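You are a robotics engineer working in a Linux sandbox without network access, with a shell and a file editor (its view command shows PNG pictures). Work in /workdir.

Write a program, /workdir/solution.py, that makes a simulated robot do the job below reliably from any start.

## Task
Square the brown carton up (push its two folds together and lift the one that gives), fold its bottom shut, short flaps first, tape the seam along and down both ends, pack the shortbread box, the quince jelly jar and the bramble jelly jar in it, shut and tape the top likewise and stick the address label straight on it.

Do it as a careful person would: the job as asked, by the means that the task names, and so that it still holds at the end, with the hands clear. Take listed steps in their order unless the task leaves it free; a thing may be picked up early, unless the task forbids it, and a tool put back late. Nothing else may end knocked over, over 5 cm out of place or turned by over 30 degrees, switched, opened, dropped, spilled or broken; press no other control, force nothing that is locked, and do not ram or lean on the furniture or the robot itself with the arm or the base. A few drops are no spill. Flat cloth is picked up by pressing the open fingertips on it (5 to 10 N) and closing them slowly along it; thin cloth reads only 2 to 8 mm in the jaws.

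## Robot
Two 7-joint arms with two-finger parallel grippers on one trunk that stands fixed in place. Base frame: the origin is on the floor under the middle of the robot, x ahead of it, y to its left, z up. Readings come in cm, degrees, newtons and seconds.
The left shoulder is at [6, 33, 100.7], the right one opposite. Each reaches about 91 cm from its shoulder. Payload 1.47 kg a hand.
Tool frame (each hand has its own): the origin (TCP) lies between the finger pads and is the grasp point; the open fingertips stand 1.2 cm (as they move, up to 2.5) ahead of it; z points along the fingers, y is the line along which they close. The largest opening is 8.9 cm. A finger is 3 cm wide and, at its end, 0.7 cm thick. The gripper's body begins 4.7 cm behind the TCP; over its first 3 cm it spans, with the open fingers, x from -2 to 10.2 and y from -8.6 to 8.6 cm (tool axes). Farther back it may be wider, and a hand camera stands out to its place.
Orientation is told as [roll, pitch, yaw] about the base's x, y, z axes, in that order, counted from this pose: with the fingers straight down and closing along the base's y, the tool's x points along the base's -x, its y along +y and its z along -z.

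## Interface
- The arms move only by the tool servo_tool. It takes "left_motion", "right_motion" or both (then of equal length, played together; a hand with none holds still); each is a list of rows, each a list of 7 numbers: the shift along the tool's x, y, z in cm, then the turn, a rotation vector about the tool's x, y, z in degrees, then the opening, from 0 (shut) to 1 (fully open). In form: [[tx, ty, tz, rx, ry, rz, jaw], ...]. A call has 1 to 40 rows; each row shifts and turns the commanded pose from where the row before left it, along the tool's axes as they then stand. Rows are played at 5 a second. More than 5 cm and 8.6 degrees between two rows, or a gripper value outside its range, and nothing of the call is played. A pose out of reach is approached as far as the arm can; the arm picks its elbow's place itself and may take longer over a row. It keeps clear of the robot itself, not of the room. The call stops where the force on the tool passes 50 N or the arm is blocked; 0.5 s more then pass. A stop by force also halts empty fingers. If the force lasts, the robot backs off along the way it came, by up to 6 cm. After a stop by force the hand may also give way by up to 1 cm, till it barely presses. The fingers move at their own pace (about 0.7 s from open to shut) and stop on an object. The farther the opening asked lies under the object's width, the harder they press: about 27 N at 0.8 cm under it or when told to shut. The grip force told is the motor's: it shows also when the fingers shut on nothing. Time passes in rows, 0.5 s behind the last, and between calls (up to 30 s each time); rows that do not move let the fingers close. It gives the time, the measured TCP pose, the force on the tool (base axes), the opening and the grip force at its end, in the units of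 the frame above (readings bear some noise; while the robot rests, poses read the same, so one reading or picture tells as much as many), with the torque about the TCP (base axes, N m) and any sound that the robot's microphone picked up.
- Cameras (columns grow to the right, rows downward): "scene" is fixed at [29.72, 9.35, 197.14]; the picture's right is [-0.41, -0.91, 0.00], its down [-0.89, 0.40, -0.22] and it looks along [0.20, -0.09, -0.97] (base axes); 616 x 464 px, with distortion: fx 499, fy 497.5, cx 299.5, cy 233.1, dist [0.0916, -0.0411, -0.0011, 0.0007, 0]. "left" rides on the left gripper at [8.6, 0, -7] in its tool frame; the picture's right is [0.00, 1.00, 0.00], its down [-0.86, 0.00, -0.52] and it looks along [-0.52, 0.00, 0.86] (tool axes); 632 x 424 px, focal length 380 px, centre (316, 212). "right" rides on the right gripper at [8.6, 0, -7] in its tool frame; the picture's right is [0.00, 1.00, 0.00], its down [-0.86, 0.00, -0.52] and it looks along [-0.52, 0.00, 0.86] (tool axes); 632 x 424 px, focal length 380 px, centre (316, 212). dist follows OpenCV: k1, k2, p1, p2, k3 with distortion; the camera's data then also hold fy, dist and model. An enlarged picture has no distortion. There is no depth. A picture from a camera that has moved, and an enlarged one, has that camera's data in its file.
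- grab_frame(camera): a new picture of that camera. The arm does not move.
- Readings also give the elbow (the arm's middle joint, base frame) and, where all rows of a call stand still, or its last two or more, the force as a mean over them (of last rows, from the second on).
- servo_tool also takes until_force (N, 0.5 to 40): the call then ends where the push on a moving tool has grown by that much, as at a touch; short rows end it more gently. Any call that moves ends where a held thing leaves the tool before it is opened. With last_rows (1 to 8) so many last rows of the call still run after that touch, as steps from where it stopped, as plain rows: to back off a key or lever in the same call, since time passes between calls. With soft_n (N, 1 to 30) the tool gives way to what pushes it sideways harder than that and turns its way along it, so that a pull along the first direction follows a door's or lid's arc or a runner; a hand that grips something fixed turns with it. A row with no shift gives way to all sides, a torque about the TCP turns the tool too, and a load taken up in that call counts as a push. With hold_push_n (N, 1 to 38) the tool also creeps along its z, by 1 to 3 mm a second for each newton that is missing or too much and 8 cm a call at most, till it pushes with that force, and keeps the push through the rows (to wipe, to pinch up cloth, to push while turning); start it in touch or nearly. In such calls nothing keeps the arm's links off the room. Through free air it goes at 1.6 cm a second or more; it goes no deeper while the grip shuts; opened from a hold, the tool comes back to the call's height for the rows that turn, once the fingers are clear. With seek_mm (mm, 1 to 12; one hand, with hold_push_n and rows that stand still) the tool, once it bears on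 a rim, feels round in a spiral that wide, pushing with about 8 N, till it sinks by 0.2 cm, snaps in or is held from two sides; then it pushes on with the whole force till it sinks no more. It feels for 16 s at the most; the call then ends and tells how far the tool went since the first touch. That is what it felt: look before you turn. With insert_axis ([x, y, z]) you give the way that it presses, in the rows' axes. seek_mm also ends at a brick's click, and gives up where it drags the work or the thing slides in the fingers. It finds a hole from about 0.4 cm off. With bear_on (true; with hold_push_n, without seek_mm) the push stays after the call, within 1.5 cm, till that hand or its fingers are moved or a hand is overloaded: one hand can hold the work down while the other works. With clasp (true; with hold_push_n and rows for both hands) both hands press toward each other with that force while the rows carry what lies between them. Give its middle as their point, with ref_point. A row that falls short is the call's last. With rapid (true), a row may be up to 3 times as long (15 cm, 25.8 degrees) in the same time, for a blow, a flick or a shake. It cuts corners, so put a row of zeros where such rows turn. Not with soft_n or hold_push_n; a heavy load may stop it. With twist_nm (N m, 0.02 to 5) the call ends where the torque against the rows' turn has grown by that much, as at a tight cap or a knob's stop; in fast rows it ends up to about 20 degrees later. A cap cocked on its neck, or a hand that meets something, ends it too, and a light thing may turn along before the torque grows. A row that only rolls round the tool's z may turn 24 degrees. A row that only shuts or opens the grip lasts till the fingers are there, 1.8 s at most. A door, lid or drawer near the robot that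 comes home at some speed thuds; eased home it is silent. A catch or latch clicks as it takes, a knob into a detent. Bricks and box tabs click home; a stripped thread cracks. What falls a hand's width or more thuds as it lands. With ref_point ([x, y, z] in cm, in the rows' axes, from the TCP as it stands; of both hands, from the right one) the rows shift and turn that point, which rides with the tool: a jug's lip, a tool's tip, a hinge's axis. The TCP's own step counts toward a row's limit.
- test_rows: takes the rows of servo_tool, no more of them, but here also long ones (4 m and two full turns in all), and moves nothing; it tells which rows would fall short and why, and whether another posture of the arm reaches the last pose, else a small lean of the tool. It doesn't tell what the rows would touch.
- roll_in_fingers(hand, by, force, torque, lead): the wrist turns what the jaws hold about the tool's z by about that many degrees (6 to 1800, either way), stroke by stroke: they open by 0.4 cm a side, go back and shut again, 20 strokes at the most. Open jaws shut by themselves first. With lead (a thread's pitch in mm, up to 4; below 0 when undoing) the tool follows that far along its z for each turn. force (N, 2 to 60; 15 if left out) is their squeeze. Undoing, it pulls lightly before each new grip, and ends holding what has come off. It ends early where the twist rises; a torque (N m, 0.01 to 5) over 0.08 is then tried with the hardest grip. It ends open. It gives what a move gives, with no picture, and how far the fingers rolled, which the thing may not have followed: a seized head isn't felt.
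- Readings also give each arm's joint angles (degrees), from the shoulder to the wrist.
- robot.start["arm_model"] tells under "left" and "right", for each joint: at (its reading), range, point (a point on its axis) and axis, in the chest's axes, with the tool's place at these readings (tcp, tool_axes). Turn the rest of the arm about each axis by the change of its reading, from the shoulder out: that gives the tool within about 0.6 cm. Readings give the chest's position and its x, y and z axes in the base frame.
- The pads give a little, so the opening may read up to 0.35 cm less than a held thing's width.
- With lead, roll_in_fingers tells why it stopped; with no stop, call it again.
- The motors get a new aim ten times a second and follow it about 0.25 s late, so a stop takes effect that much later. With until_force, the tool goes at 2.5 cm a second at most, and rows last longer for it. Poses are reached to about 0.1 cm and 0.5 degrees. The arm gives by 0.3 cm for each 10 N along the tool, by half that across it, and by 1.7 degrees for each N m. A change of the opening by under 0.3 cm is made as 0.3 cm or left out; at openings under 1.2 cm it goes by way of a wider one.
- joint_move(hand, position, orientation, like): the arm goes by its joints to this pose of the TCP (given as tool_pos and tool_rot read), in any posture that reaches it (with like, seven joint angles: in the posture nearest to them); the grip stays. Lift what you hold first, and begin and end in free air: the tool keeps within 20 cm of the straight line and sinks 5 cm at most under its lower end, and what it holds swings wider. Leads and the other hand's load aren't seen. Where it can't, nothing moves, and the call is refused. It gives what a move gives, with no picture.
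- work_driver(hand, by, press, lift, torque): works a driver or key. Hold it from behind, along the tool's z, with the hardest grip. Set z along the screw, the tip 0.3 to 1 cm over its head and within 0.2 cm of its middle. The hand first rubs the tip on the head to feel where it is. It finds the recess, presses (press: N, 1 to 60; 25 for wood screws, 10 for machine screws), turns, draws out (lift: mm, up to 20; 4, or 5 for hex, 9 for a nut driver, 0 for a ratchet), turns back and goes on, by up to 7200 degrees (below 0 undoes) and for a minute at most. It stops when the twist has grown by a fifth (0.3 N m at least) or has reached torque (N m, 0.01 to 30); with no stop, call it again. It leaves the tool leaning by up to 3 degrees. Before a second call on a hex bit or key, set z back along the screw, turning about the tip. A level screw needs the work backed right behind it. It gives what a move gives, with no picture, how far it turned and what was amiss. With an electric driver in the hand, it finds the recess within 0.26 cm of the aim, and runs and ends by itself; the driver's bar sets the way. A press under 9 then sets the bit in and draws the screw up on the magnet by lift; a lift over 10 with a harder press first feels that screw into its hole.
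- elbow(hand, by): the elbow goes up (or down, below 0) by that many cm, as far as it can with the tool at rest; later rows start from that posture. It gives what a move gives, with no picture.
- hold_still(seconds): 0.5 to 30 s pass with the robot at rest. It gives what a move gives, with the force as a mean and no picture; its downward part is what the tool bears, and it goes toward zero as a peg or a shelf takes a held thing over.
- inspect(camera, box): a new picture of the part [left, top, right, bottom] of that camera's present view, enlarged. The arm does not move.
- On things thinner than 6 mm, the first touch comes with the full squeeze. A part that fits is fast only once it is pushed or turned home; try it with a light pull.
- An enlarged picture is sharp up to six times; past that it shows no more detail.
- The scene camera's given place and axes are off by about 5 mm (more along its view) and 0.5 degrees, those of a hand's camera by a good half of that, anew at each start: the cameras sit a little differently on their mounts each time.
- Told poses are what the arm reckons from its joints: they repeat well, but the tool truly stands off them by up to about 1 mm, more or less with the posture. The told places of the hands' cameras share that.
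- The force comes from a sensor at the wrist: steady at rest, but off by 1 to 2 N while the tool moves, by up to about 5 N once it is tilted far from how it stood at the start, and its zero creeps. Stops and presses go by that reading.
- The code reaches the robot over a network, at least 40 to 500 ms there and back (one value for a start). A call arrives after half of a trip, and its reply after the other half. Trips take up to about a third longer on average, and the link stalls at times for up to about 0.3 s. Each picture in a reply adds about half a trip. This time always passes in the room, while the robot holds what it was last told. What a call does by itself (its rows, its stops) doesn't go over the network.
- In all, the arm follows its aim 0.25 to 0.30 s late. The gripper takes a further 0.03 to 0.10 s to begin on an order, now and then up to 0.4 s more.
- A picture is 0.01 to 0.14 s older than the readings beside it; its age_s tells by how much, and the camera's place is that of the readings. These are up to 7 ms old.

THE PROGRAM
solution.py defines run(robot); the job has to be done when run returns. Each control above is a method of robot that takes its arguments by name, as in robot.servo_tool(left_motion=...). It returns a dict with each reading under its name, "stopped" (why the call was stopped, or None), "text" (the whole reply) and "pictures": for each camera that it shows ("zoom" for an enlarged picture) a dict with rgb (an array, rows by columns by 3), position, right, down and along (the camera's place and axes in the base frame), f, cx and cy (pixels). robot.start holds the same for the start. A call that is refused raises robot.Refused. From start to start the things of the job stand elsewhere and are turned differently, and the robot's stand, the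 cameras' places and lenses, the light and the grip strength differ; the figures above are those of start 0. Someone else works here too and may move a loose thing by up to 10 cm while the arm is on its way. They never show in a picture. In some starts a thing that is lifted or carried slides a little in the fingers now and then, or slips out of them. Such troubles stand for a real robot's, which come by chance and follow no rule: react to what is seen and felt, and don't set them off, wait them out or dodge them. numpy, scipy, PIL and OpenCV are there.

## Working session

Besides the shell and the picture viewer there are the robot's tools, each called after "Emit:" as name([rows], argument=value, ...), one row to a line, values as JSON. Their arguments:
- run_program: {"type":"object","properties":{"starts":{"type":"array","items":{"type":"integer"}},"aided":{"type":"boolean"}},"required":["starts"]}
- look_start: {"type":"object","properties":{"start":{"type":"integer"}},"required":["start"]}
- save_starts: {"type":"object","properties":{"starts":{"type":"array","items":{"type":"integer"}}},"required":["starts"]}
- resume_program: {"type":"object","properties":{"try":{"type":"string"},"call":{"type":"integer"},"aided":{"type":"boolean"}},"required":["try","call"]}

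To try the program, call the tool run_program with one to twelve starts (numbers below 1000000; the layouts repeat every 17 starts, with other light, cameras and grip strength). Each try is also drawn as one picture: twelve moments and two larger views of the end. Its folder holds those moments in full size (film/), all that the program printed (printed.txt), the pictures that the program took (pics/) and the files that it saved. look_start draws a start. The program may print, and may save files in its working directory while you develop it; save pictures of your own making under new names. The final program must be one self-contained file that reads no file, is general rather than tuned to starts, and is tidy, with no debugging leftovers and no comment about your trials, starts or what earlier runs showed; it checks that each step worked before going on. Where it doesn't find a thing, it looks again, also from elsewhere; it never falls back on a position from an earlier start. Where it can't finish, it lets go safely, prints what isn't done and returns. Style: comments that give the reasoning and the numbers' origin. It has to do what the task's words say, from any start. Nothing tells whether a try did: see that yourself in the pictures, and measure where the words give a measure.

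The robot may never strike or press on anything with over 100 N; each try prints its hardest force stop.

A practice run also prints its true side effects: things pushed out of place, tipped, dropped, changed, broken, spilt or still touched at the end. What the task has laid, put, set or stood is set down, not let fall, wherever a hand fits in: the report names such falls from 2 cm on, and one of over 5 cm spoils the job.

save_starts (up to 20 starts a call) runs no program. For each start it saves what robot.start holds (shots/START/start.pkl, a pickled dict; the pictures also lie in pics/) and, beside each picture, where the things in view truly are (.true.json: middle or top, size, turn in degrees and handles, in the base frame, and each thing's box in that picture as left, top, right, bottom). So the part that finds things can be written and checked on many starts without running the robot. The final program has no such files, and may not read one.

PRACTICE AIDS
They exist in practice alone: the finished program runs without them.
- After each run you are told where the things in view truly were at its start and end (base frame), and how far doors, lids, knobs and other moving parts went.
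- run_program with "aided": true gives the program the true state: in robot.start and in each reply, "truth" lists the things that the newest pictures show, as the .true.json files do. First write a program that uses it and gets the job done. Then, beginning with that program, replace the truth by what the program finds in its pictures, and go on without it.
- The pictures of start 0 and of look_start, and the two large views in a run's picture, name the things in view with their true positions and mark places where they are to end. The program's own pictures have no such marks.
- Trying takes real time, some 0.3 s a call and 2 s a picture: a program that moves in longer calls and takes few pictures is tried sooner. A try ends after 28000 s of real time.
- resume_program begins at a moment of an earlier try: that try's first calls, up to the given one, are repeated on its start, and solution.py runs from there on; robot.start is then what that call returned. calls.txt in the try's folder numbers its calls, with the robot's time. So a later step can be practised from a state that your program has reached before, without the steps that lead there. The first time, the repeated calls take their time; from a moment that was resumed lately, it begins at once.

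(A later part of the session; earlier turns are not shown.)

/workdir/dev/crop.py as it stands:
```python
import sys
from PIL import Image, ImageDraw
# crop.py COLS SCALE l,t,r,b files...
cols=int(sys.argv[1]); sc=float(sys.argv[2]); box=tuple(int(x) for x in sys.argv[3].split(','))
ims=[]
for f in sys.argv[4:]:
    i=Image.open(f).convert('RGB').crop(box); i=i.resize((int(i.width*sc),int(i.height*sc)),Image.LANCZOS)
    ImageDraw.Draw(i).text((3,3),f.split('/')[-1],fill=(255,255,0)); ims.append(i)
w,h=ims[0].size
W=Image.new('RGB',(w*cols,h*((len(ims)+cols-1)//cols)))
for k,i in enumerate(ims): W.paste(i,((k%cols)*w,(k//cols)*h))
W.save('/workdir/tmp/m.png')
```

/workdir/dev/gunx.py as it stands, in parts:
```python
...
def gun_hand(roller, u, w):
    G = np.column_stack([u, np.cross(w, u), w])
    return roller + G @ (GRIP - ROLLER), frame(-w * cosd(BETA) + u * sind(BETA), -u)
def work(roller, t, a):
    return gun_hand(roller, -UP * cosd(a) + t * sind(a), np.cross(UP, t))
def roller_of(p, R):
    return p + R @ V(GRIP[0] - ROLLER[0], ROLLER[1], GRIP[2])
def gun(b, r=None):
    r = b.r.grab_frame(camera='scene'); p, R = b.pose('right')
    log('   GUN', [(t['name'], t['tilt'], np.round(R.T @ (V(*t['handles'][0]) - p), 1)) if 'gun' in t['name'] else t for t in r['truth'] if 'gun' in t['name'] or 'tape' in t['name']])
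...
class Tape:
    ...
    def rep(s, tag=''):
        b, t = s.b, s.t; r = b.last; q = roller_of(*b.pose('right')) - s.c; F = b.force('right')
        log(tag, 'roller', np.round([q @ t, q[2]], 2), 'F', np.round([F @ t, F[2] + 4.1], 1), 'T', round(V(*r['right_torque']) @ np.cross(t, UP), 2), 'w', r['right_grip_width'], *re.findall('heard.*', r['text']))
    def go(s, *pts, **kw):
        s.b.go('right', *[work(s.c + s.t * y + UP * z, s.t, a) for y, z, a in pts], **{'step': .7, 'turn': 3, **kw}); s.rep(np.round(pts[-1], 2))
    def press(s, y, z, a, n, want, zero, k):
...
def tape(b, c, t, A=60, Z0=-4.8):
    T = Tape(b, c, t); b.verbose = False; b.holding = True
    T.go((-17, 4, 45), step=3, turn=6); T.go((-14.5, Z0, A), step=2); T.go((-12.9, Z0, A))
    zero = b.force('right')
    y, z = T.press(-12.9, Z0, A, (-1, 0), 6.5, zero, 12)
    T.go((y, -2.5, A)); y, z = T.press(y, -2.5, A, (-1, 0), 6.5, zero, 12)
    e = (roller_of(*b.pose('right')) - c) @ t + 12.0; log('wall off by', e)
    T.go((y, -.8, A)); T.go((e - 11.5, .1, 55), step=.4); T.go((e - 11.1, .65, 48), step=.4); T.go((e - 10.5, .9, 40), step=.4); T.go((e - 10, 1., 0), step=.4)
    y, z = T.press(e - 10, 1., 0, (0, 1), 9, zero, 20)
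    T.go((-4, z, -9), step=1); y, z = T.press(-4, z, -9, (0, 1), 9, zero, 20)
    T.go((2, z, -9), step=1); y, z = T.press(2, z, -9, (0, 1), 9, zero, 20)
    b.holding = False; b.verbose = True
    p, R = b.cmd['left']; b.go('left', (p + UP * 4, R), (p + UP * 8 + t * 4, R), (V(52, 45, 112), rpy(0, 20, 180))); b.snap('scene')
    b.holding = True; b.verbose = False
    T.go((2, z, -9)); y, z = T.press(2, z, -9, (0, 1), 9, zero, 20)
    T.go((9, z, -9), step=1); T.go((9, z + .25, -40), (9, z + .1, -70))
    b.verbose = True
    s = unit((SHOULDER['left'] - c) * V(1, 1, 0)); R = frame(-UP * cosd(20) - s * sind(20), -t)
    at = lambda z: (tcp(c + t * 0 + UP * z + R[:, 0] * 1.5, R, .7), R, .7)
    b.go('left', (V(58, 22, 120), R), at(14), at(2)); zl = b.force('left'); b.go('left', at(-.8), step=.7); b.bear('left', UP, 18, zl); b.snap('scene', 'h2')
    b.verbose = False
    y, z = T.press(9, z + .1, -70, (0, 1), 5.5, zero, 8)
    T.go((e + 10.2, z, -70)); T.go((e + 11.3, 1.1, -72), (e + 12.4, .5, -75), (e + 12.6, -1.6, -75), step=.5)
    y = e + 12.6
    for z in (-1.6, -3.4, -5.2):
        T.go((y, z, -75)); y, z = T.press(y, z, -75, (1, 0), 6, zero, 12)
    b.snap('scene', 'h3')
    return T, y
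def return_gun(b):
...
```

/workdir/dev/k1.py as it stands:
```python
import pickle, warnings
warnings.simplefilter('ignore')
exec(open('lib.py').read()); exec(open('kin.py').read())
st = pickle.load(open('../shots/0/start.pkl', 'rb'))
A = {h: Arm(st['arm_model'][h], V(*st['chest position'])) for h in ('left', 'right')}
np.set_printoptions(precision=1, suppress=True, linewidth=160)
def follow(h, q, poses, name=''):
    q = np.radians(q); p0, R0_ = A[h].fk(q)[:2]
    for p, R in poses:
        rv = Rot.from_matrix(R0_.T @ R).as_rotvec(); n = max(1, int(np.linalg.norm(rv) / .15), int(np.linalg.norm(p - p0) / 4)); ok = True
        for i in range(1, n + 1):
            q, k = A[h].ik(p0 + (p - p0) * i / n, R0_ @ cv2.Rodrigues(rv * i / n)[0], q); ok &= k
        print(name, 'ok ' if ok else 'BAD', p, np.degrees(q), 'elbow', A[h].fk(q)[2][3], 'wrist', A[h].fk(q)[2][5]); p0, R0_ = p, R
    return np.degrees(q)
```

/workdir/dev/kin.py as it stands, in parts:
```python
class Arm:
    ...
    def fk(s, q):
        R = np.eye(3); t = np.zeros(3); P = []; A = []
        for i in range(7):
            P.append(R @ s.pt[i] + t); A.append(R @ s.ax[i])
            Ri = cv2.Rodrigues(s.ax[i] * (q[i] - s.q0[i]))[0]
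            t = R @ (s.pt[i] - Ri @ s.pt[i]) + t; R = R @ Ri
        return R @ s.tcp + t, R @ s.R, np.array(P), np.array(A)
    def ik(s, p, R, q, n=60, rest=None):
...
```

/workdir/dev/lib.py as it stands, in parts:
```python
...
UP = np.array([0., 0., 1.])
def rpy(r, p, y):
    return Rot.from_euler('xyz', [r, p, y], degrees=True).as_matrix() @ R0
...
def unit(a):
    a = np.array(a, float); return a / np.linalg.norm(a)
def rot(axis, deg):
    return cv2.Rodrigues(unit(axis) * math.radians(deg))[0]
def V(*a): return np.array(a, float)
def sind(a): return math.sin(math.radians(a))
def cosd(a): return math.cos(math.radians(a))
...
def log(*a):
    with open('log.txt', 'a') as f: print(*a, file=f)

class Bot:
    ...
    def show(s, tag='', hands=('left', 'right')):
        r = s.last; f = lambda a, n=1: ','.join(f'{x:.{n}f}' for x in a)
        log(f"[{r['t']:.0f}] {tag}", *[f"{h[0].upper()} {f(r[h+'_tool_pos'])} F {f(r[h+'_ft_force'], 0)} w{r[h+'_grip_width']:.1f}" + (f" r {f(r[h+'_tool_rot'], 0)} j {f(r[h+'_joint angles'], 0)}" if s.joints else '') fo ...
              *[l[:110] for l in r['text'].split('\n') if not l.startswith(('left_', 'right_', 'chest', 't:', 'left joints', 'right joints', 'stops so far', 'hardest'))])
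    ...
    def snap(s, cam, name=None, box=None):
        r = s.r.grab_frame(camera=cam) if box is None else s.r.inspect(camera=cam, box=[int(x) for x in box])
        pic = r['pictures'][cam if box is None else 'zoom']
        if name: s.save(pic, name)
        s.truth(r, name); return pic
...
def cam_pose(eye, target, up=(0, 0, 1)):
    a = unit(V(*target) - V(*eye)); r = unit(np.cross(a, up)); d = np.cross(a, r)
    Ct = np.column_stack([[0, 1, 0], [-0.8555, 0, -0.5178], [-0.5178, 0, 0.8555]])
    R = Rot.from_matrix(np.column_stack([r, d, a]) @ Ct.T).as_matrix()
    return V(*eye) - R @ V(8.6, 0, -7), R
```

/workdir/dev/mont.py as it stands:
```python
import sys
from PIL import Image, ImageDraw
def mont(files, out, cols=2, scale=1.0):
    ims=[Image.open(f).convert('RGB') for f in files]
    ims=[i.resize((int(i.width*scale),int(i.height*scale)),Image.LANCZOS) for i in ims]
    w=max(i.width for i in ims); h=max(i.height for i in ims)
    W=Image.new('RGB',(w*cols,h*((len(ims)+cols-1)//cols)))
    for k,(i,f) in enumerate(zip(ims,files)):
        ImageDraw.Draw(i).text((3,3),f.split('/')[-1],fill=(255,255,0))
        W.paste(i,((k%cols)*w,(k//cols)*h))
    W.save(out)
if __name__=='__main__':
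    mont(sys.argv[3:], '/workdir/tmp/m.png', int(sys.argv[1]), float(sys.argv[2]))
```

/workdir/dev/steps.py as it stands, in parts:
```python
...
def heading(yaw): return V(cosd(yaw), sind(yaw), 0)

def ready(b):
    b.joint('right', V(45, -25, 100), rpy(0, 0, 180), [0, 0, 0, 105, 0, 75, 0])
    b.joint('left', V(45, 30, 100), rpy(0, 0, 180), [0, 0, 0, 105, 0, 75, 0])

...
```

```bash
cd /workdir
cd dev; cat > k6.py <<'E'
exec(open('k1.py').read()); exec(open('steps.py').read()); exec(open('gunx.py').read())
arm=A['right']; rng=np.random.default_rng(0)
def swivel(P):
    s,e,w=P[0],P[3],P[5]; a=unit(w-s); up=unit(UP-a*a[2]); side=np.cross(a,up)
    return math.degrees(math.atan2((e-s)@side,(e-s)@up))   # + = elbow to the right
def sols(p,R,n=150):
    out=[]
    for i in range(n):
        q0=np.radians([rng.uniform(-60,90),rng.uniform(20,110),rng.uniform(-120,120),rng.uniform(30,110),rng.uniform(-170,170),rng.uniform(-80,100),rng.uniform(-170,170)])
        q,ok=arm.ik(p,R,q0)
        if ok and q[3]>.4 and q[1]>0:
            _,_,P,Ax=arm.fk(q); out.append((swivel(P),np.degrees(q),P[5],P[3],Ax[5]))
    return sorted(out,key=lambda s:s[0])
if __name__=='__main__':
  for c,phi in ((V(61,11,83.75),129),):
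    t=heading(phi)
    for name,(p,R) in (('first',work(c-t*12-UP*4.5,t,55)),('last',work(c+t*12-UP*5,t,-80))):
        for flip in (0,1):
            S=sols(p,R@rot((0,0,1),180*flip),300)
            for sign in (-1,1):
                print(name,'camera',['tail','roller'][flip],'j6',sign); last=-999
                for s,q,w,e,a in S:
                    if np.sign(q[5])==sign and s>last+22 and abs(s)<100: last=s; print('   ',round(s),np.round(q).astype(int),'wrist',w,'elbow z',round(e[2]), 'ax6z',round(a[2],2))
E
python3 k6.py
```

```text
first camera tail j6 -1
    -81 [ 30  97 -75  62   5 -72 128] wrist [ 65.5 -34.1  86.1] elbow z 96 ax6z -0.95
    -53 [ 24  86 -50  62 -13 -71 111] wrist [ 64.9 -33.3  84.2] elbow z 100 ax6z -0.83
    -30 [ 16  79 -29  64 -27 -68  97] wrist [ 64.1 -32.4  82.8] elbow z 102 ax6z -0.68
    -7 [  5  75  -6  67 -40 -62  84] wrist [ 63.2 -31.3  81.8] elbow z 103 ax6z -0.49
    17 [ -7  75  17  70 -52 -54  71] wrist [ 62.2 -30.1  81.1] elbow z 103 ax6z -0.28
    40 [-19  80  38  73 -62 -44  58] wrist [ 61.2 -28.8  80.8] elbow z 102 ax6z -0.05
    64 [-29  90  58  77 -69 -32  44] wrist [ 60.  -27.3  81. ] elbow z 98 ax6z 0.2
    88 [-36 102  75  85 -61 -20  17] wrist [ 58.  -24.8  82.5] elbow z 93 ax6z 0.62
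first camera tail j6 1
    -99 [  63  105  -85   95 -164   72  -38] wrist [ 56.1 -22.5  88.8] elbow z 93 ax6z 1.0
    -58 [ 54  73 -61  96 172  74 -65] wrist [ 56.8 -23.3  92.3] elbow z 107 ax6z 0.86
    -35 [ 40  58 -42  94 159  70 -80] wrist [ 57.6 -24.3  93.8] elbow z 113 ax6z 0.7
    -12 [ 21  49 -16  93 147  62 -94] wrist [ 58.4 -25.4  94.9] elbow z 116 ax6z 0.52
    15 [  -8   50   20   90  134   49 -109] wrist [ 59.6 -26.8  95.7] elbow z 116 ax6z 0.28
    38 [ -25   60   45   87  125   36 -121] wrist [ 60.6 -28.   96. ] elbow z 112 ax6z 0.07
    63 [ -35   75   66   84  117   21 -133] wrist [ 61.6 -29.3  95.9] elbow z 106 ax6z -0.14
first camera roller j6 -1
    -96 [ 31 104 -88  62  14 -71 -44] wrist [ 65.7 -34.3  87.3] elbow z 94 ax6z -0.99
    -70 [ 28  92 -65  62  -2 -72 -59] wrist [ 65.3 -33.9  85.3] elbow z 97 ax6z -0.91
    -48 [ 23  84 -46  62 -16 -71 -72] wrist [ 64.8 -33.2  83.8] elbow z 100 ax6z -0.8
    -24 [ 14  77 -23  64 -31 -67 -86] wrist [ 63.9 -32.2  82.5] elbow z 102 ax6z -0.63
    0 [   2   74    0   67  -44  -60 -100] wrist [ 63.  -31.   81.5] elbow z 104 ax6z -0.43
    25 [ -11   76   24   71  -56  -51 -113] wrist [ 61.9 -29.7  81. ] elbow z 103 ax6z -0.2
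    56 [ -26   86   51   76  -67  -36 -131] wrist [ 60.4 -27.8  80.9] elbow z 99 ax6z 0.1
    82 [ -35   99   71   82  -67  -23 -153] wrist [ 58.7 -25.7  81.7] elbow z 94 ax6z 0.47
first camera roller j6 1
    -97 [  63  104  -84   95 -165   72  141] wrist [ 56.2 -22.6  89. ] elbow z 93 ax6z 1.0
    -58 [ 54  73 -61  96 172  74 115] wrist [ 56.8 -23.4  92.3] elbow z 107 ax6z 0.86
    -32 [ 38  56 -39  94 157  69  98] wrist [ 57.7 -24.4  94. ] elbow z 114 ax6z 0.68
    -8 [ 16  48 -11  92 145  60  84] wrist [ 58.6 -25.6  95.1] elbow z 116 ax6z 0.48
    16 [ -8  51  21  90 134  49  71] wrist [ 59.7 -26.9  95.7] elbow z 116 ax6z 0.27
    40 [-26  61  47  87 125  35  58] wrist [ 60.6 -28.1  96. ] elbow z 112 ax6z 0.06
    63 [-35  75  66  84 117  21  47] wrist [ 61.6 -29.3  95.9] elbow z 106 ax6z -0.14
    88 [-39  92  85  80 111   6  33] wrist [ 62.7 -30.7  95.5] elbow z 99 ax6z -0.38
last camera tail j6 -1
    -100 [112 114 -84  71 103 -13 -73] wrist [22.4 19.2 77.9] elbow z 88 ax6z -0.13
    -73 [108  99 -63  72  79 -28 -70] wrist [22.6 18.8 78. ] elbow z 94 ax6z -0.18
    -51 [100  89 -46  69  70 -40 -80] wrist [21.7 20.  77.8] elbow z 98 ax6z 0.0
    -28 [ 90  82 -26  65  59 -50 -92] wrist [20.8 21.1 78. ] elbow z 100 ax6z 0.2
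    -5 [  79   80   -5   62   47  -59 -103] wrist [19.9 22.2 78.4] elbow z 101 ax6z 0.39
    17 [  68   82   16   59   34  -65 -115] wrist [19.  23.3 79.2] elbow z 100 ax6z 0.57
    40 [  60   86   37   58   20  -69 -127] wrist [18.3 24.2 80.3] elbow z 98 ax6z 0.73
    64 [  53   94   59   56    4  -71 -141] wrist [17.6 25.1 81.7] elbow z 96 ax6z 0.87
    89 [  50  104   81   57  -12  -70 -154] wrist [17.2 25.6 83.4] elbow z 93 ax6z 0.96
last camera tail j6 1
    -82 [ 116   91  -79   80 -107   12  116] wrist [20.5 21.5 92.8] elbow z 99 ax6z 0.27
    -51 [ 108   70  -54   84 -119   31  102] wrist [21.6 20.1 93. ] elbow z 108 ax6z 0.04
    -27 [  95   58  -32   87 -129   45   91] wrist [22.5 19.  92.9] elbow z 112 ax6z -0.15
    -4 [  75   52   -5   89 -140   56   80] wrist [23.4 17.9 92.5] elbow z 114 ax6z -0.35
    21 [  51   55   25   92 -152   67   66] wrist [24.5 16.6 91.7] elbow z 113 ax6z -0.56
    45 [  33   67   49   93 -166   73   51] wrist [25.4 15.5 90.4] elbow z 109 ax6z -0.76
    80 [ 19  92  73  93 172  75  28] wrist [26.3 14.3 87.7] elbow z 98 ax6z -0.95
last camera roller j6 -1
    -100 [110 113 -87  62 132 -14  78] wrist [19.9 22.2 78.4] elbow z 89 ax6z 0.38
    -65 [105  95 -57  71  76 -33 106] wrist [22.3 19.3 77.9] elbow z 96 ax6z -0.11
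    -36 [ 94  84 -33  67  63 -47  93] wrist [21.1 20.7 77.9] elbow z 99 ax6z 0.13
    -5 [ 79  80  -5  62  47 -59  77] wrist [19.9 22.2 78.4] elbow z 101 ax6z 0.39
    19 [ 68  82  18  59  33 -65  64] wrist [19.  23.4 79.3] elbow z 100 ax6z 0.58
    46 [ 58  88  43  57  16 -70  50] wrist [18.1 24.5 80.6] elbow z 98 ax6z 0.77
    69 [ 52  96  64  56   1 -71  37] wrist [17.5 25.2 82. ] elbow z 95 ax6z 0.89
    92 [ 50 105  84  57 -14 -70  24] wrist [17.1 25.7 83.6] elbow z 93 ax6z 0.97
last camera roller j6 1
    -84 [ 116   92  -80   80 -106   10  -63] wrist [20.4 21.6 92.7] elbow z 99 ax6z 0.28
    -52 [ 109   71  -56   84 -119   30  -77] wrist [21.5 20.2 93. ] elbow z 107 ax6z 0.05
    -26 [  94   58  -30   87 -130   45  -89] wrist [22.5 19.  92.9] elbow z 112 ax6z -0.16
    -2 [  73   52   -2   90 -141   57 -102] wrist [23.5 17.8 92.5] elbow z 115 ax6z -0.37
    21 [  51   55   26   92 -153   67 -115] wrist [24.5 16.6 91.7] elbow z 113 ax6z -0.57
    45 [  33   67   49   93 -166   73 -129] wrist [25.4 15.5 90.4] elbow z 109 ax6z -0.76
    80 [  19   92   73   93  172   75 -152] wrist [26.3 14.3 87.7] elbow z 98 ax6z -0.95
```

```bash
cd /workdir; for r in 042 043; do echo == $r; grep roller runs/${r}_start17/log.txt | head -16 | cut -c1-110; done; echo == 045;  grep roller runs/045_start17/log.txt | cut -c1-110
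```

```text
== 042
(-17, 4, 35) roller [-17.17   4.08] F [0.7 0.4] T -0.15 w 2.18 j [-28  48  27  85 -64 -44  65] []
(-13.5, -4.5, 35) roller [-13.67  -4.39] F [0.8 0.3] T -0.15 w 2.18 j [-23  52  25  95 -51 -52  48] []
(-11.5, -4.5, 35) roller [-12.08  -4.5 ] F [-2.5  0. ] T -0.62 w 2.18 j [-22  50  24  99 -47 -54  44] []
(-11.5, -0.2, 35) roller [-11.91  -0.05] F [-2.   1.2] T -0.4 w 2.18 j [-23  45  26 100 -48 -50  48] []
(-9.5, 1.0, 33) roller [-9.57  1.17] F [0.5 0.2] T -0.14 w 2.18 j [-21  41  26 104 -44 -50  45] []
(1, 1, 15) roller [0.88 1.2 ] F [ 0.5 -0.2] T -0.03 w 2.18 j [ -2  25  24 122 -16 -54  14] []
(10, 1.1, -42) roller [10.14  1.64] F [0.5 0.2] T 0.3 w 2.18 j [ 48  31  17 110  34 -60 -69] ['heard: rip, rip
(11.8, 0.1, -50) roller [11.97  0.67] F [0.1 0.2] T 0.33 w 2.18 j [ 54  38  15 104  37 -63 -79] []
(11.7, -2, -50) roller [11.72 -1.4 ] F [0.6 0.6] T 0.32 w 2.18 j [ 54  40  14 105  35 -65 -77] []
(11.4, -6.5, -50) roller [11.47 -5.82] F [0.7 0.5] T 0.35 w 2.18 j [ 54  46  13 104  32 -69 -74] []
(11.4, -6.5, -45) roller [11.46 -5.81] F [0.7 0.9] T 0.31 w 2.18 j [ 52  44  15 106  31 -68 -69] []
(11.4, -6.5, -41) roller [11.46 -5.88] F [0.6 0.3] T 0.29 w 2.18 j [ 50  42  16 108  30 -68 -64] []
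(11.4, -6.5, -37) roller [11.48 -5.89] F [0.7 0. ] T 0.31 w 2.18 j [ 47  40  16 110  29 -67 -60] []
(11.4, -6.5, -33) roller [11.5  -5.91] F [0.4 0.4] T 0.27 w 2.18 j [ 45  38  17 112  28 -67 -56] []
(17, 6, -40) roller [16.84  6.68] F [ 0.5 -0.1] T 0.3 w 2.18 j [ 56  32  18  97  47 -56 -82] ['heard: snap']
== 043
[-11.9  -5.   35. ] roller [-12.14  -5.01] F [-1.7  0.4] T -0.44 w 2.18
[-11.78  -4.65  35.  ] roller [-12.08  -4.79] F [-2.6 -0.1] T -0.61 w 2.18
[-11.66  -4.3   35.  ] roller [-12.07  -4.51] F [-2.6 -0.2] T -0.65 w 2.18
[-11.54  -3.95  35.  ] roller [-12.06  -4.19] F [-3.2  0.1] T -0.74 w 2.18
[-11.42  -3.6   35.  ] roller [-12.01  -3.95] F [-4.  -0.5] T -0.87 w 2.18 heard: rip
[-11.3   -3.25  35.  ] roller [-11.98  -3.56] F [-4.8 -0.3] T -0.96 w 2.18
[-11.18  -2.9   35.  ] roller [-11.98  -3.21] F [-4.4 -0.4] T -0.98 w 2.18
[-11.06  -2.55  35.  ] roller [-11.96  -2.93] F [-5.1 -0.6] T -1.09 w 2.22
[-10.94  -2.2   35.  ] roller [-11.85  -2.57] F [-5.5 -0.4] T -1.1 w 2.22
[-11.1  -0.5  35. ] roller [-11.83  -0.83] F [-4.2 -0.2] T -0.88 w 2.22 heard: rip
[-10.    1.1  25. ] roller [-9.88  1.23] F [0.2 0. ] T -0.08 w 2.18 heard: rip
[-10.    1.6   0. ] roller [-9.88  1.67] F [0.3 0. ] T 0.06 w 2.18
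[-10.     1.45   0.  ] roller [-9.96  1.53] F [0.3 0.1] T 0.07 w 2.18
[-9.5   1.37  0.  ] roller [-9.49  1.51] F [0.3 0.1] T 0.07 w 2.18
[-9.    1.29  0.  ] roller [-9.02  1.33] F [0.5 0.1] T 0.07 w 2.18
[-8.5   1.21  0.  ] roller [-8.57  1.31] F [0.3 0.1] T 0.09 w 2.18
== 045
[-17   4  45] roller [-17.32   3.92] F [0.6 0. ] T -0.2 w 2.18
[-14.5  -4.8  60. ] roller [-14.66  -4.12] F [ 0.  -0.1] T -0.29 w 2.18
[-12.9  -4.8  60. ] roller [-13.33  -4.58] F [0.6 0.2] T -0.28 w 2.18
[-12.5  -4.8  60. ] roller [-12.72  -4.71] F [0.6 0. ] T -0.3 w 2.18
[-12.1  -4.8  60. ] roller [-12.34  -4.69] F [0.6 0.1] T -0.29 w 2.18
[-11.7  -4.8  60. ] roller [-12.13  -4.82] F [-5.5  0.7] T -0.61 w 2.18 heard: rip
[-11.7  -2.5  60. ] roller [-12.09  -3.05] F [-3.3 -0.2] T -0.65 w 2.18 heard: rip
[-11.49  -2.5   60.  ] roller [-12.1   -3.07] F [-5.2  0.2] T -0.68 w 2.18
[-11.49  -0.8   60.  ] roller [-12.07  -1.54] F [-4.5 -0.5] T -0.79 w 2.18 heard: rip
[-11.6   0.1  55. ] roller [-12.02  -0.24] F [-4.4  1.3] T -0.49 w 2.18
[-11.2    0.65  48.  ] roller [-11.24   0.73] F [0.4 0.5] T -0.23 w 2.18 heard: rip
[-10.6   0.9  40. ] roller [-10.65   0.97] F [0.3 0.9] T -0.11 w 2.18
[-10.1   1.    0. ] roller [-9.94  1.01] F [0.7 2.5] T 0.21 w 2.18 heard: rip
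[-10.1    0.66   0.  ] roller [-10.01   1.02] F [0.1 6.9] T 0.22 w 2.18
[-10.1    0.55   0.  ] roller [-10.     1.01] F [-0.2  8.5] T 0.24 w 2.18
[-4.    0.55 -9.  ] roller [-4.13  1.06] F [-0.7  9.3] T -0.07 w 2.18 heard: rip, rip
[ 2.    0.55 -9.  ] roller [1.77 1.07] F [-0.9  8.6] T -0.08 w 2.18 heard: rip, rip
[ 2.    0.55 -9.  ] roller [2.1  1.08] F [0.1 9.7] T 0.08 w 2.18
[ 9.    0.55 -9.  ] roller [8.94 1.09] F [-0.3 10.4] T -0.07 w 2.18 heard: rip, rip
[  9.     0.65 -70.  ] roller [8.8  0.91] F [0.3 4.8] T -0.52 w 2.18 heard: rip
[  9.     0.51 -70.  ] roller [8.89 0.93] F [1.1 6.1] T -0.65 w 2.18
[ 10.1    0.51 -70.  ] roller [9.87 0.91] F [-0.   5.6] T -0.69 w 2.18 heard: rip
[ 12.5  -1.6 -75. ] roller [12.53 -1.77] F [0.7 0.3] T 0.37 w 2.18
[ 12.5  -1.6 -75. ] roller [12.52 -1.77] F [0.7 0.3] T 0.37 w 2.18
[ 12.1  -1.6 -75. ] roller [12.13 -1.72] F [0.9 0.4] T 0.36 w 2.18
[ 11.7  -1.6 -75. ] roller [12.1  -1.93] F [3.9 0.5] T 0.58 w 2.18
[ 11.48  -1.6  -75.  ] roller [12.06 -1.93] F [5.2 0.8] T 0.75 w 2.18 heard: rip
[ 11.36  -1.6  -75.  ] roller [12.05 -1.94] F [6.2 0.7] T 0.73 w 2.18
[ 11.36  -3.4  -75.  ] roller [12.05 -3.7 ] F [6.7 0.9] T 0.81 w 2.18
[ 11.36  -5.2  -75.  ] roller [12.03 -5.49] F [6.4 0.7] T 0.81 w 2.18 heard: rip
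[ 11.66  -4.8  -55.  ] roller [11.9  -5.06] F [3.4 0.2] T 0.72 w 2.18
[ 11.66  -4.8  -45.  ] roller [11.84 -4.96] F [3.  0.5] T 0.63 w 2.18
[ 11.66  -4.8  -40.  ] roller [11.94 -5.  ] F [3.3 0.1] T 0.74 w 2.18 heard: snap
[ 20.36   0.   -70.  ] roller [20.35 -0.04] F [ 0.5 -0.1] T 0.37 w 2.18
```

```bash
cd /workdir; grep -c leant runs/045_start17/log.txt; sed -n 277,284p runs/052_start17/calls.txt | tr '\n' ';'; cat > dev/e35.py <<'E'
def run(robot):
    b = Bot(robot); b.verbose = False; b.holding = True; b.jaw['left'] = .5
    t = heading(123.7)
    for d in ((0, -1), (0, -5), (4, -9), (-3, -8), (4, -3)):
        c = V(62.15 + d[0], 1.65 + d[1], 83.75)
        b.go('right', work(c - t * 17 + UP * 6, t, 45), step=3, turn=6)
        b.go('right', work(c - t * 14 + UP * 0, t, 50), step=2, turn=6)
        for z in np.arange(-.5, -5.1, -.5):
            b.go('right', work(c - t * 14 + UP * z, t, 50))
            if 'leant' in b.last['text']: break
        log(d, z, b.last['right_tool_pos'], b.last['right_joint angles'], re.findall('.*leant.*', b.last['text']))
        b.go('right', work(c - t * 14 + UP * 3, t, 50), step=2)
E
cd dev; ./mk steps.py gunx.py e35.py
```

```text
0
277 520.6 s joint_move;278 522.7 s servo_tool;279 524.2 s servo_tool;280 527.5 s servo_tool;281 534.4 s servo_tool;282 538.1 s servo_tool;283 541.0 s servo_tool;284 542.9 s servo_tool;
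```

Emit:
resume_program(try="052_start17", call=282, aided=true)

```text
start 17: the program ran to its end; ended at 588 s after 41 calls; force stops 0; side effects: parcel back top is still touched; parcel front top is still touched; parcel gun is still touched; picture: runs/054_start17/film.png
truly, at the start (base frame, cm): brown carton middle [69.4, 10.8, 74.2], turned -93.0 degrees; shortbread box middle [64.6, 41.2, 76.2], turned -163.0 degrees; brown carton inside top [65.5, 11.0, 80.3], turned -93.0 degrees; quince jelly jar middle [55.6, 31.9, 77.0], turned -65.0 degrees; bramble jelly jar middle [71.6, 27.9, 77.0], turned -4.0 degrees; address label middle [62.9, -43.2, 81.5], turned -75.0 degrees; brown carton right bottom flap middle [61.4, -5.4, 74.4], turned to -0.0 degrees (shut 90.0, open 0.0); brown carton back bottom flap middle [61.3, -0.9, 75.0], turned to 0.0 degrees (shut 90.0, open 0.0); brown carton left bottom flap middle [62.4, 15.6, 74.8], turned to 0.0 degrees (shut 90.0, open 0.0); brown carton front bottom flap middle [61.8, 11.1, 74.2], turned to 0.0 degrees (shut 90.0, open 0.0); brown carton back wall middle [68.9, -1.2, 75.0], turned to 178.0 degrees (shut 90.0, open 0.0); brown carton left wall middle [69.6, 15.3, 74.8], turned to 2.0 degrees (shut 90.0, open 0.0); red tape gun middle [71.9, -23.8, 76.9], turned 5.0 degrees; brown carton back top flap middle [76.5, -1.5, 75.0], turned to 0.0 degrees (shut 90.0, open 0.0); brown carton left top flap middle [76.9, 15.0, 74.8], turned to 0.0 degrees (shut 90.0, open 0.0)
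truly, at the end (base frame, cm): shortbread box middle [63.9, -0.7, 76.8], turned -145.0 degrees; address label middle [62.9, -43.2, 81.5], turned -75.0 degrees; brown carton left top flap middle [58.0, 8.0, 83.0], turned to 89.0 degrees (shut 90.0, open 0.0); brown carton left wall middle [56.2, 10.6, 78.7], turned to 89.6 degrees (shut 90.0, open 0.0); red tape gun middle [81.8, -24.7, 92.2], turned 123.0 degrees; brown carton front top flap middle [64.8, 3.5, 83.8], turned to 81.6 degrees (shut 90.0, open 0.0); brown carton back top flap middle [59.6, -0.1, 83.7], turned to 83.2 degrees (shut 90.0, open 0.0); brown carton back wall middle [57.1, -1.8, 78.7], turned to 90.4 degrees (shut 90.0, open 0.0); brown carton right top flap middle [66.4, -4.6, 83.0], turned to 89.1 degrees (shut 90.0, open 0.0); label stand middle [65.5, -42.5, 77.7], turned -75.0 degrees; leaflet middle [98.7, 16.6, 87.3], turned -87.0 degrees
truly, parts that move: brown carton right bottom flap turns from 90 (shut) to 0 (open) degrees: -0 at the start, -0 to -0 on the way, -0 at the end; brown carton back bottom flap turns from 90 (shut) to 0 (open) degrees: 0 at the start, 0 to 0 on the way, 0 at the end; brown carton left bottom flap turns from 90 (shut) to 0 (open) degrees: 0 at the start, 0 to 0 on the way, 0 at the end; brown carton front bottom flap turns from 90 (shut) to 0 (open) degrees: 0 at the start, 0 to 0 on the way, 0 at the end; brown carton back wall turns from 90 (shut) to 0 (open) degrees: 178 at the start, 90.3 to 178 on the way, 90.4 at the end; brown carton left wall turns from 90 (shut) to 0 (open) degrees: 2 at the start, 2 to 89.7 on the way, 89.6 at the end; brown carton back top flap turns from 90 (shut) to 0 (open) degrees: 0 at the start, 0 to 83.2 on the way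, 83.2 at the end; brown carton left top flap turns from 90 (shut) to 0 (open) degrees: 0 at the start, 0 to 89 on the way, 89 at the end
```

```bash
cd /workdir; dev/pr | grep '^(' | cut -c1-200; cd dev; cat > k7.py <<'E'
exec(open('k1.py').read())
import glob,ast
for l in open(sorted(glob.glob('../runs/*'))[-1]+'/log.txt'):
    if l[0]=='(':
        q=ast.literal_eval(re.findall(r'\[[^\]]*\]',l)[1]); p,R,P,Ax=A['right'].fk(np.radians(q)); print(l[:14],p,'wrist',P[5],'ax6',Ax[5]*10,'ax5',Ax[4]*10)
E
python3 k7.py
```

```text
(0, -1) -2.0 [79.84, -25.83, 93.1] [-30.2, 70.5, 33.1, 80.3, -65.4, -48.3, 61.5] ['the right wrist leant on something, up to 11 N']
(0, -5) -1.5 [79.86, -29.85, 93.68] [-33.4, 71.2, 32.6, 75.8, -73.1, -48.4, 69.2] ['the right wrist leant on something, up to 12 N']
(4, -9) -5.0 [83.28, -33.71, 90.8] [-23.0, 90.8, 22.3, 28.2, -90.9, -50.8, 104.7] []
(-3, -8) -3.0 [76.67, -32.83, 91.54] [-35.9, 68.0, 27.3, 83.5, -71.4, -54.5, 67.7] ['the right wrist leant on something, up to 7 N']
(4, -3) -1.5 [83.64, -27.9, 93.28] [-25.0, 77.6, 28.6, 56.9, -77.9, -45.2, 82.0] ['the right wrist leant on something, up to 8 N']
(0, -1) -2.0 [ [ 79.9 -25.8  92.9] wrist [ 60.3 -40.7  85.2] ax6 [-5.4  8.2 -2.1] ax5 [ 6.5  2.5 -7.2]
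(0, -5) -1.5 [ [ 79.9 -29.8  93.6] wrist [ 60.9 -45.6  86.1] ax6 [-5.2  7.9 -3.4] ax5 [ 7.   1.6 -6.9]
(4, -9) -5.0 [ [ 83.3 -33.7  90.7] wrist [ 66.1 -52.5  86.3] ax6 [-3.2  4.8 -8.1] ax5 [ 8.8 -1.8 -4.5]
(-3, -8) -3.0  [ 76.7 -32.8  91.6] wrist [ 57.4 -48.4  84.4] ax6 [-5.3  7.9 -3.1] ax5 [ 6.2  1.1 -7.8]
(4, -3) -1.5 [ [ 83.7 -27.9  93.3] wrist [ 65.3 -45.   86.9] ax6 [-4.7  7.  -5.4] ax5 [ 8.   0.7 -6. ]
```

```bash
cd /workdir
python3 - <<'E'
s=open('dev/gunx.py').read()
s=s.replace("""def work(roller, t, a):
    return gun_hand(roller, -UP * cosd(a) + t * sind(a), np.cross(UP, t))""","""def work(roller, t, a):
    u, w = -UP * cosd(a) + t * sind(a), np.cross(UP, t)
    low = 95 - gun_hand(roller, u, w)[0][2]
    if a > 0 and low > 0:
        Q = rot(t, math.degrees(math.asin(low / 24.7))); u, w = Q @ u, Q @ w
    return gun_hand(roller, u, w)""")
s=s.replace("""        s.b.go('right', *[work(s.c + s.t * y + UP * z, s.t, a) for y, z, a in pts], **{'step': .7, 'turn': 3, **kw}); s.rep(np.round(pts[-1], 2))""","""        ok = s.b.go('right', *[work(s.c + s.t * y + UP * z, s.t, a) for y, z, a in pts], **{'step': .7, 'turn': 3, **kw}); s.rep(np.round(pts[-1], 2))
        if not ok or 'leant' in s.b.last['text']: raise SystemExit""")
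s=s.replace("(e - 11.5, .1, 55)","(e - 11.5, .1, A)").replace("(e - 11.1, .65, 48)","(e - 11.1, .65, A - 5)").replace("(e - 10.5, .9, 40)","(e - 10.5, .9, A - 12)")
s=s.replace("-75","-80")
open('dev/gunx.py','w').write(s)
E
cat > dev/e36.py <<'E'
def run(robot):
    b = Bot(robot); b.verbose = False; b.holding = True; b.jaw['left'] = .5; b.joints = True
    t = heading(123.7); m = V(62.15, 1.65, 83.75)
    T, y = tape(b, m, t, 45, -4.5); b.show()
    for a in (-55, -45, -40, -35):
        T.go((y + .3, -4.8, a))
        if 'snap' in b.last['text']: break
    T.go((y + 4, -4.8, -65), (y + 9, 0, -70), step=1.5)
    b.holding = False
    p, R = b.cmd['left']; b.go('left', (p + UP * 15, R), (V(58, 22, 120), R), (V(55, 45, 112), rpy(0, 20, 180)))
    b.snap('scene', 'a1', (230, 150, 400, 300))
    b.go('left', (V(50, 48, 108), rpy(0, 20, 180), 1)); b.verbose = True
    return_gun(b); ready(b)
    b.go('left', cam_pose(V(50, 28, 90), V(56, 10, 80))); b.snap('left', 'endL')
    ready(b)
    b.go('right', cam_pose(V(66, -24, 100), V(68, -7, 80))); b.snap('right', 'endR')
    ready(b)
E
cd dev; ./mk steps.py gunx.py e36.py
```

```text
(no output)
```

Emit:
resume_program(try="052_start17", call=282, aided=true)

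```text
start 17: the program ran to its end; ended at 681 s after 66 calls; force stops 0; side effects: none; picture: runs/055_start17/film.png
truly, at the start (base frame, cm): brown carton middle [69.4, 10.8, 74.2], turned -93.0 degrees; shortbread box middle [64.6, 41.2, 76.2], turned -163.0 degrees; brown carton inside top [65.5, 11.0, 80.3], turned -93.0 degrees; quince jelly jar middle [55.6, 31.9, 77.0], turned -65.0 degrees; bramble jelly jar middle [71.6, 27.9, 77.0], turned -4.0 degrees; address label middle [62.9, -43.2, 81.5], turned -75.0 degrees; brown carton right bottom flap middle [61.4, -5.4, 74.4], turned to -0.0 degrees (shut 90.0, open 0.0); brown carton back bottom flap middle [61.3, -0.9, 75.0], turned to 0.0 degrees (shut 90.0, open 0.0); brown carton left bottom flap middle [62.4, 15.6, 74.8], turned to 0.0 degrees (shut 90.0, open 0.0); brown carton front bottom flap middle [61.8, 11.1, 74.2], turned to 0.0 degrees (shut 90.0, open 0.0); brown carton back wall middle [68.9, -1.2, 75.0], turned to 178.0 degrees (shut 90.0, open 0.0); brown carton left wall middle [69.6, 15.3, 74.8], turned to 2.0 degrees (shut 90.0, open 0.0); red tape gun middle [71.9, -23.8, 76.9], turned 5.0 degrees; brown carton back top flap middle [76.5, -1.5, 75.0], turned to 0.0 degrees (shut 90.0, open 0.0); brown carton left top flap middle [76.9, 15.0, 74.8], turned to 0.0 degrees (shut 90.0, open 0.0)
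truly, at the end (base frame, cm): brown carton middle [67.3, 5.7, 78.7], turned -55.0 degrees; address label middle [62.9, -43.2, 81.5], turned -75.0 degrees; brown carton left top flap middle [57.9, 8.3, 82.9], turned to 89.4 degrees (shut 90.0, open 0.0); brown carton left wall middle [56.1, 10.8, 78.7], turned to 89.6 degrees (shut 90.0, open 0.0); brown carton back top flap middle [59.7, 0.3, 83.5], turned to 86.7 degrees (shut 90.0, open 0.0); brown carton back wall middle [57.2, -1.5, 78.7], turned to 90.4 degrees (shut 90.0, open 0.0); brown carton right top flap middle [66.6, -4.1, 82.9], turned to 89.4 degrees (shut 90.0, open 0.0); label stand middle [65.5, -42.5, 77.7], turned -75.0 degrees; brown carton left bottom flap middle [57.9, 8.3, 74.5], turned to 89.6 degrees (shut 90.0, open 0.0); brown carton right wall middle [68.4, -6.7, 78.7], turned to 89.6 degrees (shut 90.0, open 0.0); brown carton front top flap middle [64.8, 3.9, 83.5], turned to 86.9 degrees (shut 90.0, open 0.0); red tape gun middle [71.6, -23.8, 76.9], turned 5.0 degrees
truly, parts that move: brown carton right bottom flap turns from 90 (shut) to 0 (open) degrees: -0 at the start, -0 to -0 on the way, -0 at the end; brown carton back bottom flap turns from 90 (shut) to 0 (open) degrees: 0 at the start, 0 to 0 on the way, 0 at the end; brown carton left bottom flap turns from 90 (shut) to 0 (open) degrees: 0 at the start, 0 to 89.6 on the way, 89.6 at the end; brown carton front bottom flap turns from 90 (shut) to 0 (open) degrees: 0 at the start, 0 to 0 on the way, 0 at the end; brown carton back wall turns from 90 (shut) to 0 (open) degrees: 178 at the start, 90.3 to 178 on the way, 90.4 at the end; brown carton left wall turns from 90 (shut) to 0 (open) degrees: 2 at the start, 2 to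 89.7 on the way, 89.6 at the end; brown carton back top flap turns from 90 (shut) to 0 (open) degrees: 0 at the start, 0 to 86.7 on the way, 86.7 at the end; brown carton left top flap turns from 90 (shut) to 0 (open) degrees: 0 at the start, 0 to 89.4 on the way, 89.4 at the end
```

```bash
cd /workdir; dev/pr | cut -c1-150; d=$(ls -d runs/* | tail -1); python3 dev/mont.py 3 .7 $d/a1.png $d/endL.png $d/endR.png
```

```text
[-17   4  45] roller [-17.21   4.01] F [0.4 0.5] T -0.18 w 2.18
[-14.5  -4.5  45. ] roller [-14.66  -4.35] F [0.7 0.8] T -0.21 w 2.18
[-12.9  -4.5  45. ] roller [-13.04  -4.33] F [0.2 0.2] T -0.21 w 2.18
[-12.5  -4.5  45. ] roller [-12.64  -4.39] F [0.5 0. ] T -0.22 w 2.18
[-12.1  -4.5  45. ] roller [-12.24  -4.37] F [1.  0.3] T -0.21 w 2.18
[-11.7  -4.5  45. ] roller [-12.   -4.5] F [-1.6  0.1] T -0.41 w 2.18 heard: rip
[-11.31  -4.5   45.  ] roller [-11.95  -4.58] F [-4.6  0.7] T -0.72 w 2.18
[-11.17  -4.5   45.  ] roller [-11.93  -4.63] F [-5.2  1.1] T -0.8 w 2.18
[-11.08  -4.5   45.  ] roller [-11.92  -4.63] F [-5.6  0.7] T -0.81 w 2.18
[-11.08  -2.5   45.  ] roller [-11.87  -2.68] F [-5.2  0.4] T -0.93 w 2.18 heard: rip
[-10.98  -2.5   45.  ] roller [-11.86  -2.67] F [-5.9  0.6] T -0.93 w 2.18
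wall off by 0.14296884357122153
[-10.98  -0.8   45.  ] roller [-11.86  -1.19] F [-5.4 -0.3] T -0.99 w 2.18 heard: rip
[-11.36   0.1   45.  ] roller [-11.44   0.28] F [0.5 0.1] T -0.19 w 2.18
[-10.96   0.65  40.  ] roller [-11.18   0.77] F [-1.9  0.6] T -0.36 w 2.18
[-10.36   0.9   33.  ] roller [-11.05   0.96] F [-4.4  2.2] T -0.67 w 2.18
[-9.86  1.    0.  ] roller [-9.48  1.29] F [0.4 3.4] T 0.23 w 2.18 heard: rip
[-9.86  0.71  0.  ] roller [-9.56  1.22] F [0.3 7.5] T 0.29 w 2.18
[-9.86  0.62  0.  ] roller [-9.56  1.22] F [-0.   8.1] T 0.31 w 2.18
[-9.86  0.57  0.  ] roller [-9.55  1.21] F [-0.1  9.4] T 0.32 w 2.18
[-4.    0.57 -9.  ] roller [-4.12  1.23] F [-1.1  9.8] T -0.06 w 2.18 heard: rip, rip
[ 2.    0.57 -9.  ] roller [1.88 1.22] F [-0.7 10.1] T -0.08 w 2.18 heard: rip
[578]  L 52.1,45.0,111.7 F 1,-1,-1 w4.4 r 0,20,180 j -9,-15,-7,114,4,62,-17 heard: rip
   T  67.2 5.3 78.7 -56.0 90 btf=87 ftf=87 ltf=89 lw=90 rtf=89
[ 2.    0.57 -9.  ] roller [1.95 1.22] F [-0.3 10. ] T -0.02 w 2.18
[ 9.    0.57 -9.  ] roller [9.01 1.25] F [-0.4  9.4] T -0.03 w 2.18 heard: rip, rip
[  9.     0.67 -70.  ] roller [8.9  1.12] F [0.1 5.6] T -0.7 w 2.18 heard: rip
[593]  L 62.1,0.7,87.5 F 0,-1,-1 w6.2 r -9,17,121 j 21,28,10,103,-8,31,-23
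[595]  L 62.0,0.1,85.5 F -3,-5,8 w6.4 r -9,18,120 j 21,30,10,103,-8,28,-22
[597]  L 62.3,0.3,85.4 F -3,-2,13 w6.4 r -10,18,120 j 22,30,9,103,-9,27,-21
[598]  L 62.4,0.3,85.3 F -2,-1,15 w6.5 r -10,18,120 j 22,30,9,103,-10,27,-21
[599]  L 62.5,0.4,85.3 F -1,-1,16 w6.5 r -10,18,120 j 22,30,8,103,-10,26,-21
   T h2 67.4 5.6 78.7 -55.0 90 btf=87 ftf=87 ltf=89 lw=90 rtf=89
[ 10.34   0.67 -70.  ] roller [10.25  1.11] F [-0.1  5.6] T -0.65 w 2.18 heard: rip
[ 12.74  -1.6  -80.  ] roller [12.82 -1.5 ] F [0.4 0.5] T 0.36 w 2.18
[ 12.74  -1.6  -80.  ] roller [12.81 -1.51] F [0.4 0.3] T 0.37 w 2.18
[ 12.34  -1.6  -80.  ] roller [12.42 -1.5 ] F [0.7 0.3] T 0.36 w 2.18
[ 11.94  -1.6  -80.  ] roller [12.37 -1.65] F [4.  0.2] T 0.6 w 2.18
[ 11.76  -1.6  -80.  ] roller [12.32 -1.67] F [6.4 0.9] T 0.65 w 2.18 heard: rip
[ 11.76  -3.4  -80.  ] roller [12.35 -3.4 ] F [5.5 0.8] T 0.65 w 2.18
[ 11.76  -5.2  -80.  ] roller [12.33 -5.22] F [5.3 0.8] T 0.62 w 2.18 heard: rip, snap, rip
   T h3 67.4 5.6 78.7 -55.0 90 btf=87 ftf=87 ltf=89 lw=90 rtf=89
[610]  L 62.5,0.4,85.3 F -0,-1,16 w6.5 r -10,18,120 j 22,30,8,103,-10,26,-21 R 44.4,28.1,85.5 F -3,4,-3 w2.2 r 91,11,-56 j 66,72,7,80,36,-72,-101 hear
[ 12.06  -4.8  -55.  ] roller [12.2  -4.73] F [1.2 0.1] T 0.45 w 2.18 heard: rip
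[ 12.06  -4.8  -45.  ] roller [12.15 -4.62] F [1.4 0.4] T 0.5 w 2.18
[ 12.06  -4.8  -40.  ] roller [12.28 -4.7 ] F [2.5 1. ] T 0.61 w 2.18 heard: snap
[ 20.76   0.   -70.  ] roller [20.95  0.03] F [0.6 0.1] T 0.36 w 2.18
[623]  L 62.1,0.8,93.1 F 1,-1,-1 w6.1 r -9,17,121 j 20,23,11,99,-7,39,-24 stopped in row 3 (left hand): the held thing left the tool; the commanded po
   T a1 67.3 5.7 78.7 -55.0 90 btf=87 ftf=87 lbf=90 ltf=89 lw=90
[634]  R 62.0,-30.0,116.1 F 0,0,-4 w2.2 r -103,90,77 j 8,-3,-1,144,8,-51,-5
[643]  R 63.2,-32.0,101.5 F 0,0,-4 w2.2 r -0,0,-31 j -42,30,58,83,-25,81,-132
[645]  R 64.0,-32.0,100.2 F 0,0,-4 w2.2 r -0,-0,5 j -44,34,63,83,-31,81,-165
[649]  R 65.5,-26.0,78.7 F 0,0,-4 w2.2 r -0,-0,5 j -33,51,51,93,-45,58,-152
[651]  R 65.5,-26.0,77.1 F 0,0,-2 w2.2 r 0,-0,5 j -32,52,50,94,-46,56,-152 stopped in row 5 (right hand): the force on the tool changed by as much as 
[652]  R 65.5,-26.1,77.1 F 0,0,0 w5.3 r 0,-0,5 j -32,52,50,93,-46,57,-152
[659]  R 45.2,-25.0,100.0 F 0,0,0 w8.9 r 0,-0,180 j -50,-26,53,126,22,72,-7
[661] joint [9, -15, 3, 127, 1, 68, 11] R 45.0,-24.9,100.0 F 0,0,0 w8.9 r 0,0,180 j 9,-15,3,127,1,68,11
[662] joint [5, -16, 0, 128, 0, 68, 5] L 45.0,29.9,100.0 F 0,-1,-0 w8.9 r -0,0,-180 j 5,-16,-0,128,-0,68,5
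[666]  L 52.4,20.9,81.9 F -0,-2,-2 w8.9 r -178,86,-69 j 21,51,-39,127,110,119,-163
   T endL 67.3 5.7 78.7 -55.0 90 btf=87 ftf=87 lbf=90 ltf=89 lw=90 rtf=89
[668] joint [8, -15, 3, 127, 1, 68, 11] R 45.0,-24.9,100.0 F 0,0,0 w8.9 r 0,0,180 j 8,-15,3,127,1,68,11
[672] joint [5, -16, -1, 128, 0, 68, 4] L 45.0,30.0,100.0 F 0,-1,0 w8.9 r -0,-0,180 j 5,-16,-1,128,-0,68,4
[676]  R 66.3,-20.0,89.8 F -0,1,1 w8.9 r 0,72,-96 j -0,40,-11,94,80,84,-133
   T endR 67.3 5.7 78.7 -55.0 90 btf=87 ftf=87 lbf=90 ltf=89 lw=90 rtf=89
[680] joint [8, -15, 3, 127, 1, 68, 11] R 45.0,-25.0,100.0 F 1,1,1 w8.9 r -0,0,180 j 8,-15,3,127,1,68,11
[681] joint [5, -16, -1, 128, 0, 68, 4] L 45.0,30.0,100.0 F 0,-1,-0 w8.9 r -0,-0,180 j 5,-16,-1,128,-0,68,4
```

View /workdir/tmp/m.png

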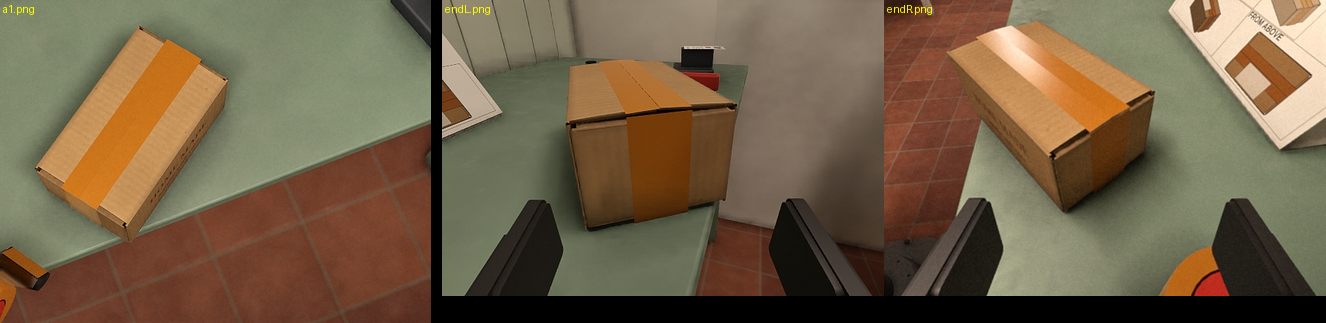

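```bash
cd /workdir
awk '$2>604 && $2<612' runs/055_start17/calls.txt | tr '\n' ';'; tail -1 runs/055_start17/calls.txt; python3 dev/crop.py 1 4 160,130,440,340 runs/055_start17/endL.png
```

```text
316 604.1 s servo_tool;317 605.0 s servo_tool;318 605.9 s servo_tool;319 606.9 s servo_tool;320 607.8 s servo_tool;321 609.1 s servo_tool;322 610.4 s servo_tool;323 610.6 s grab_frame;348 681.2 s joint_move
```

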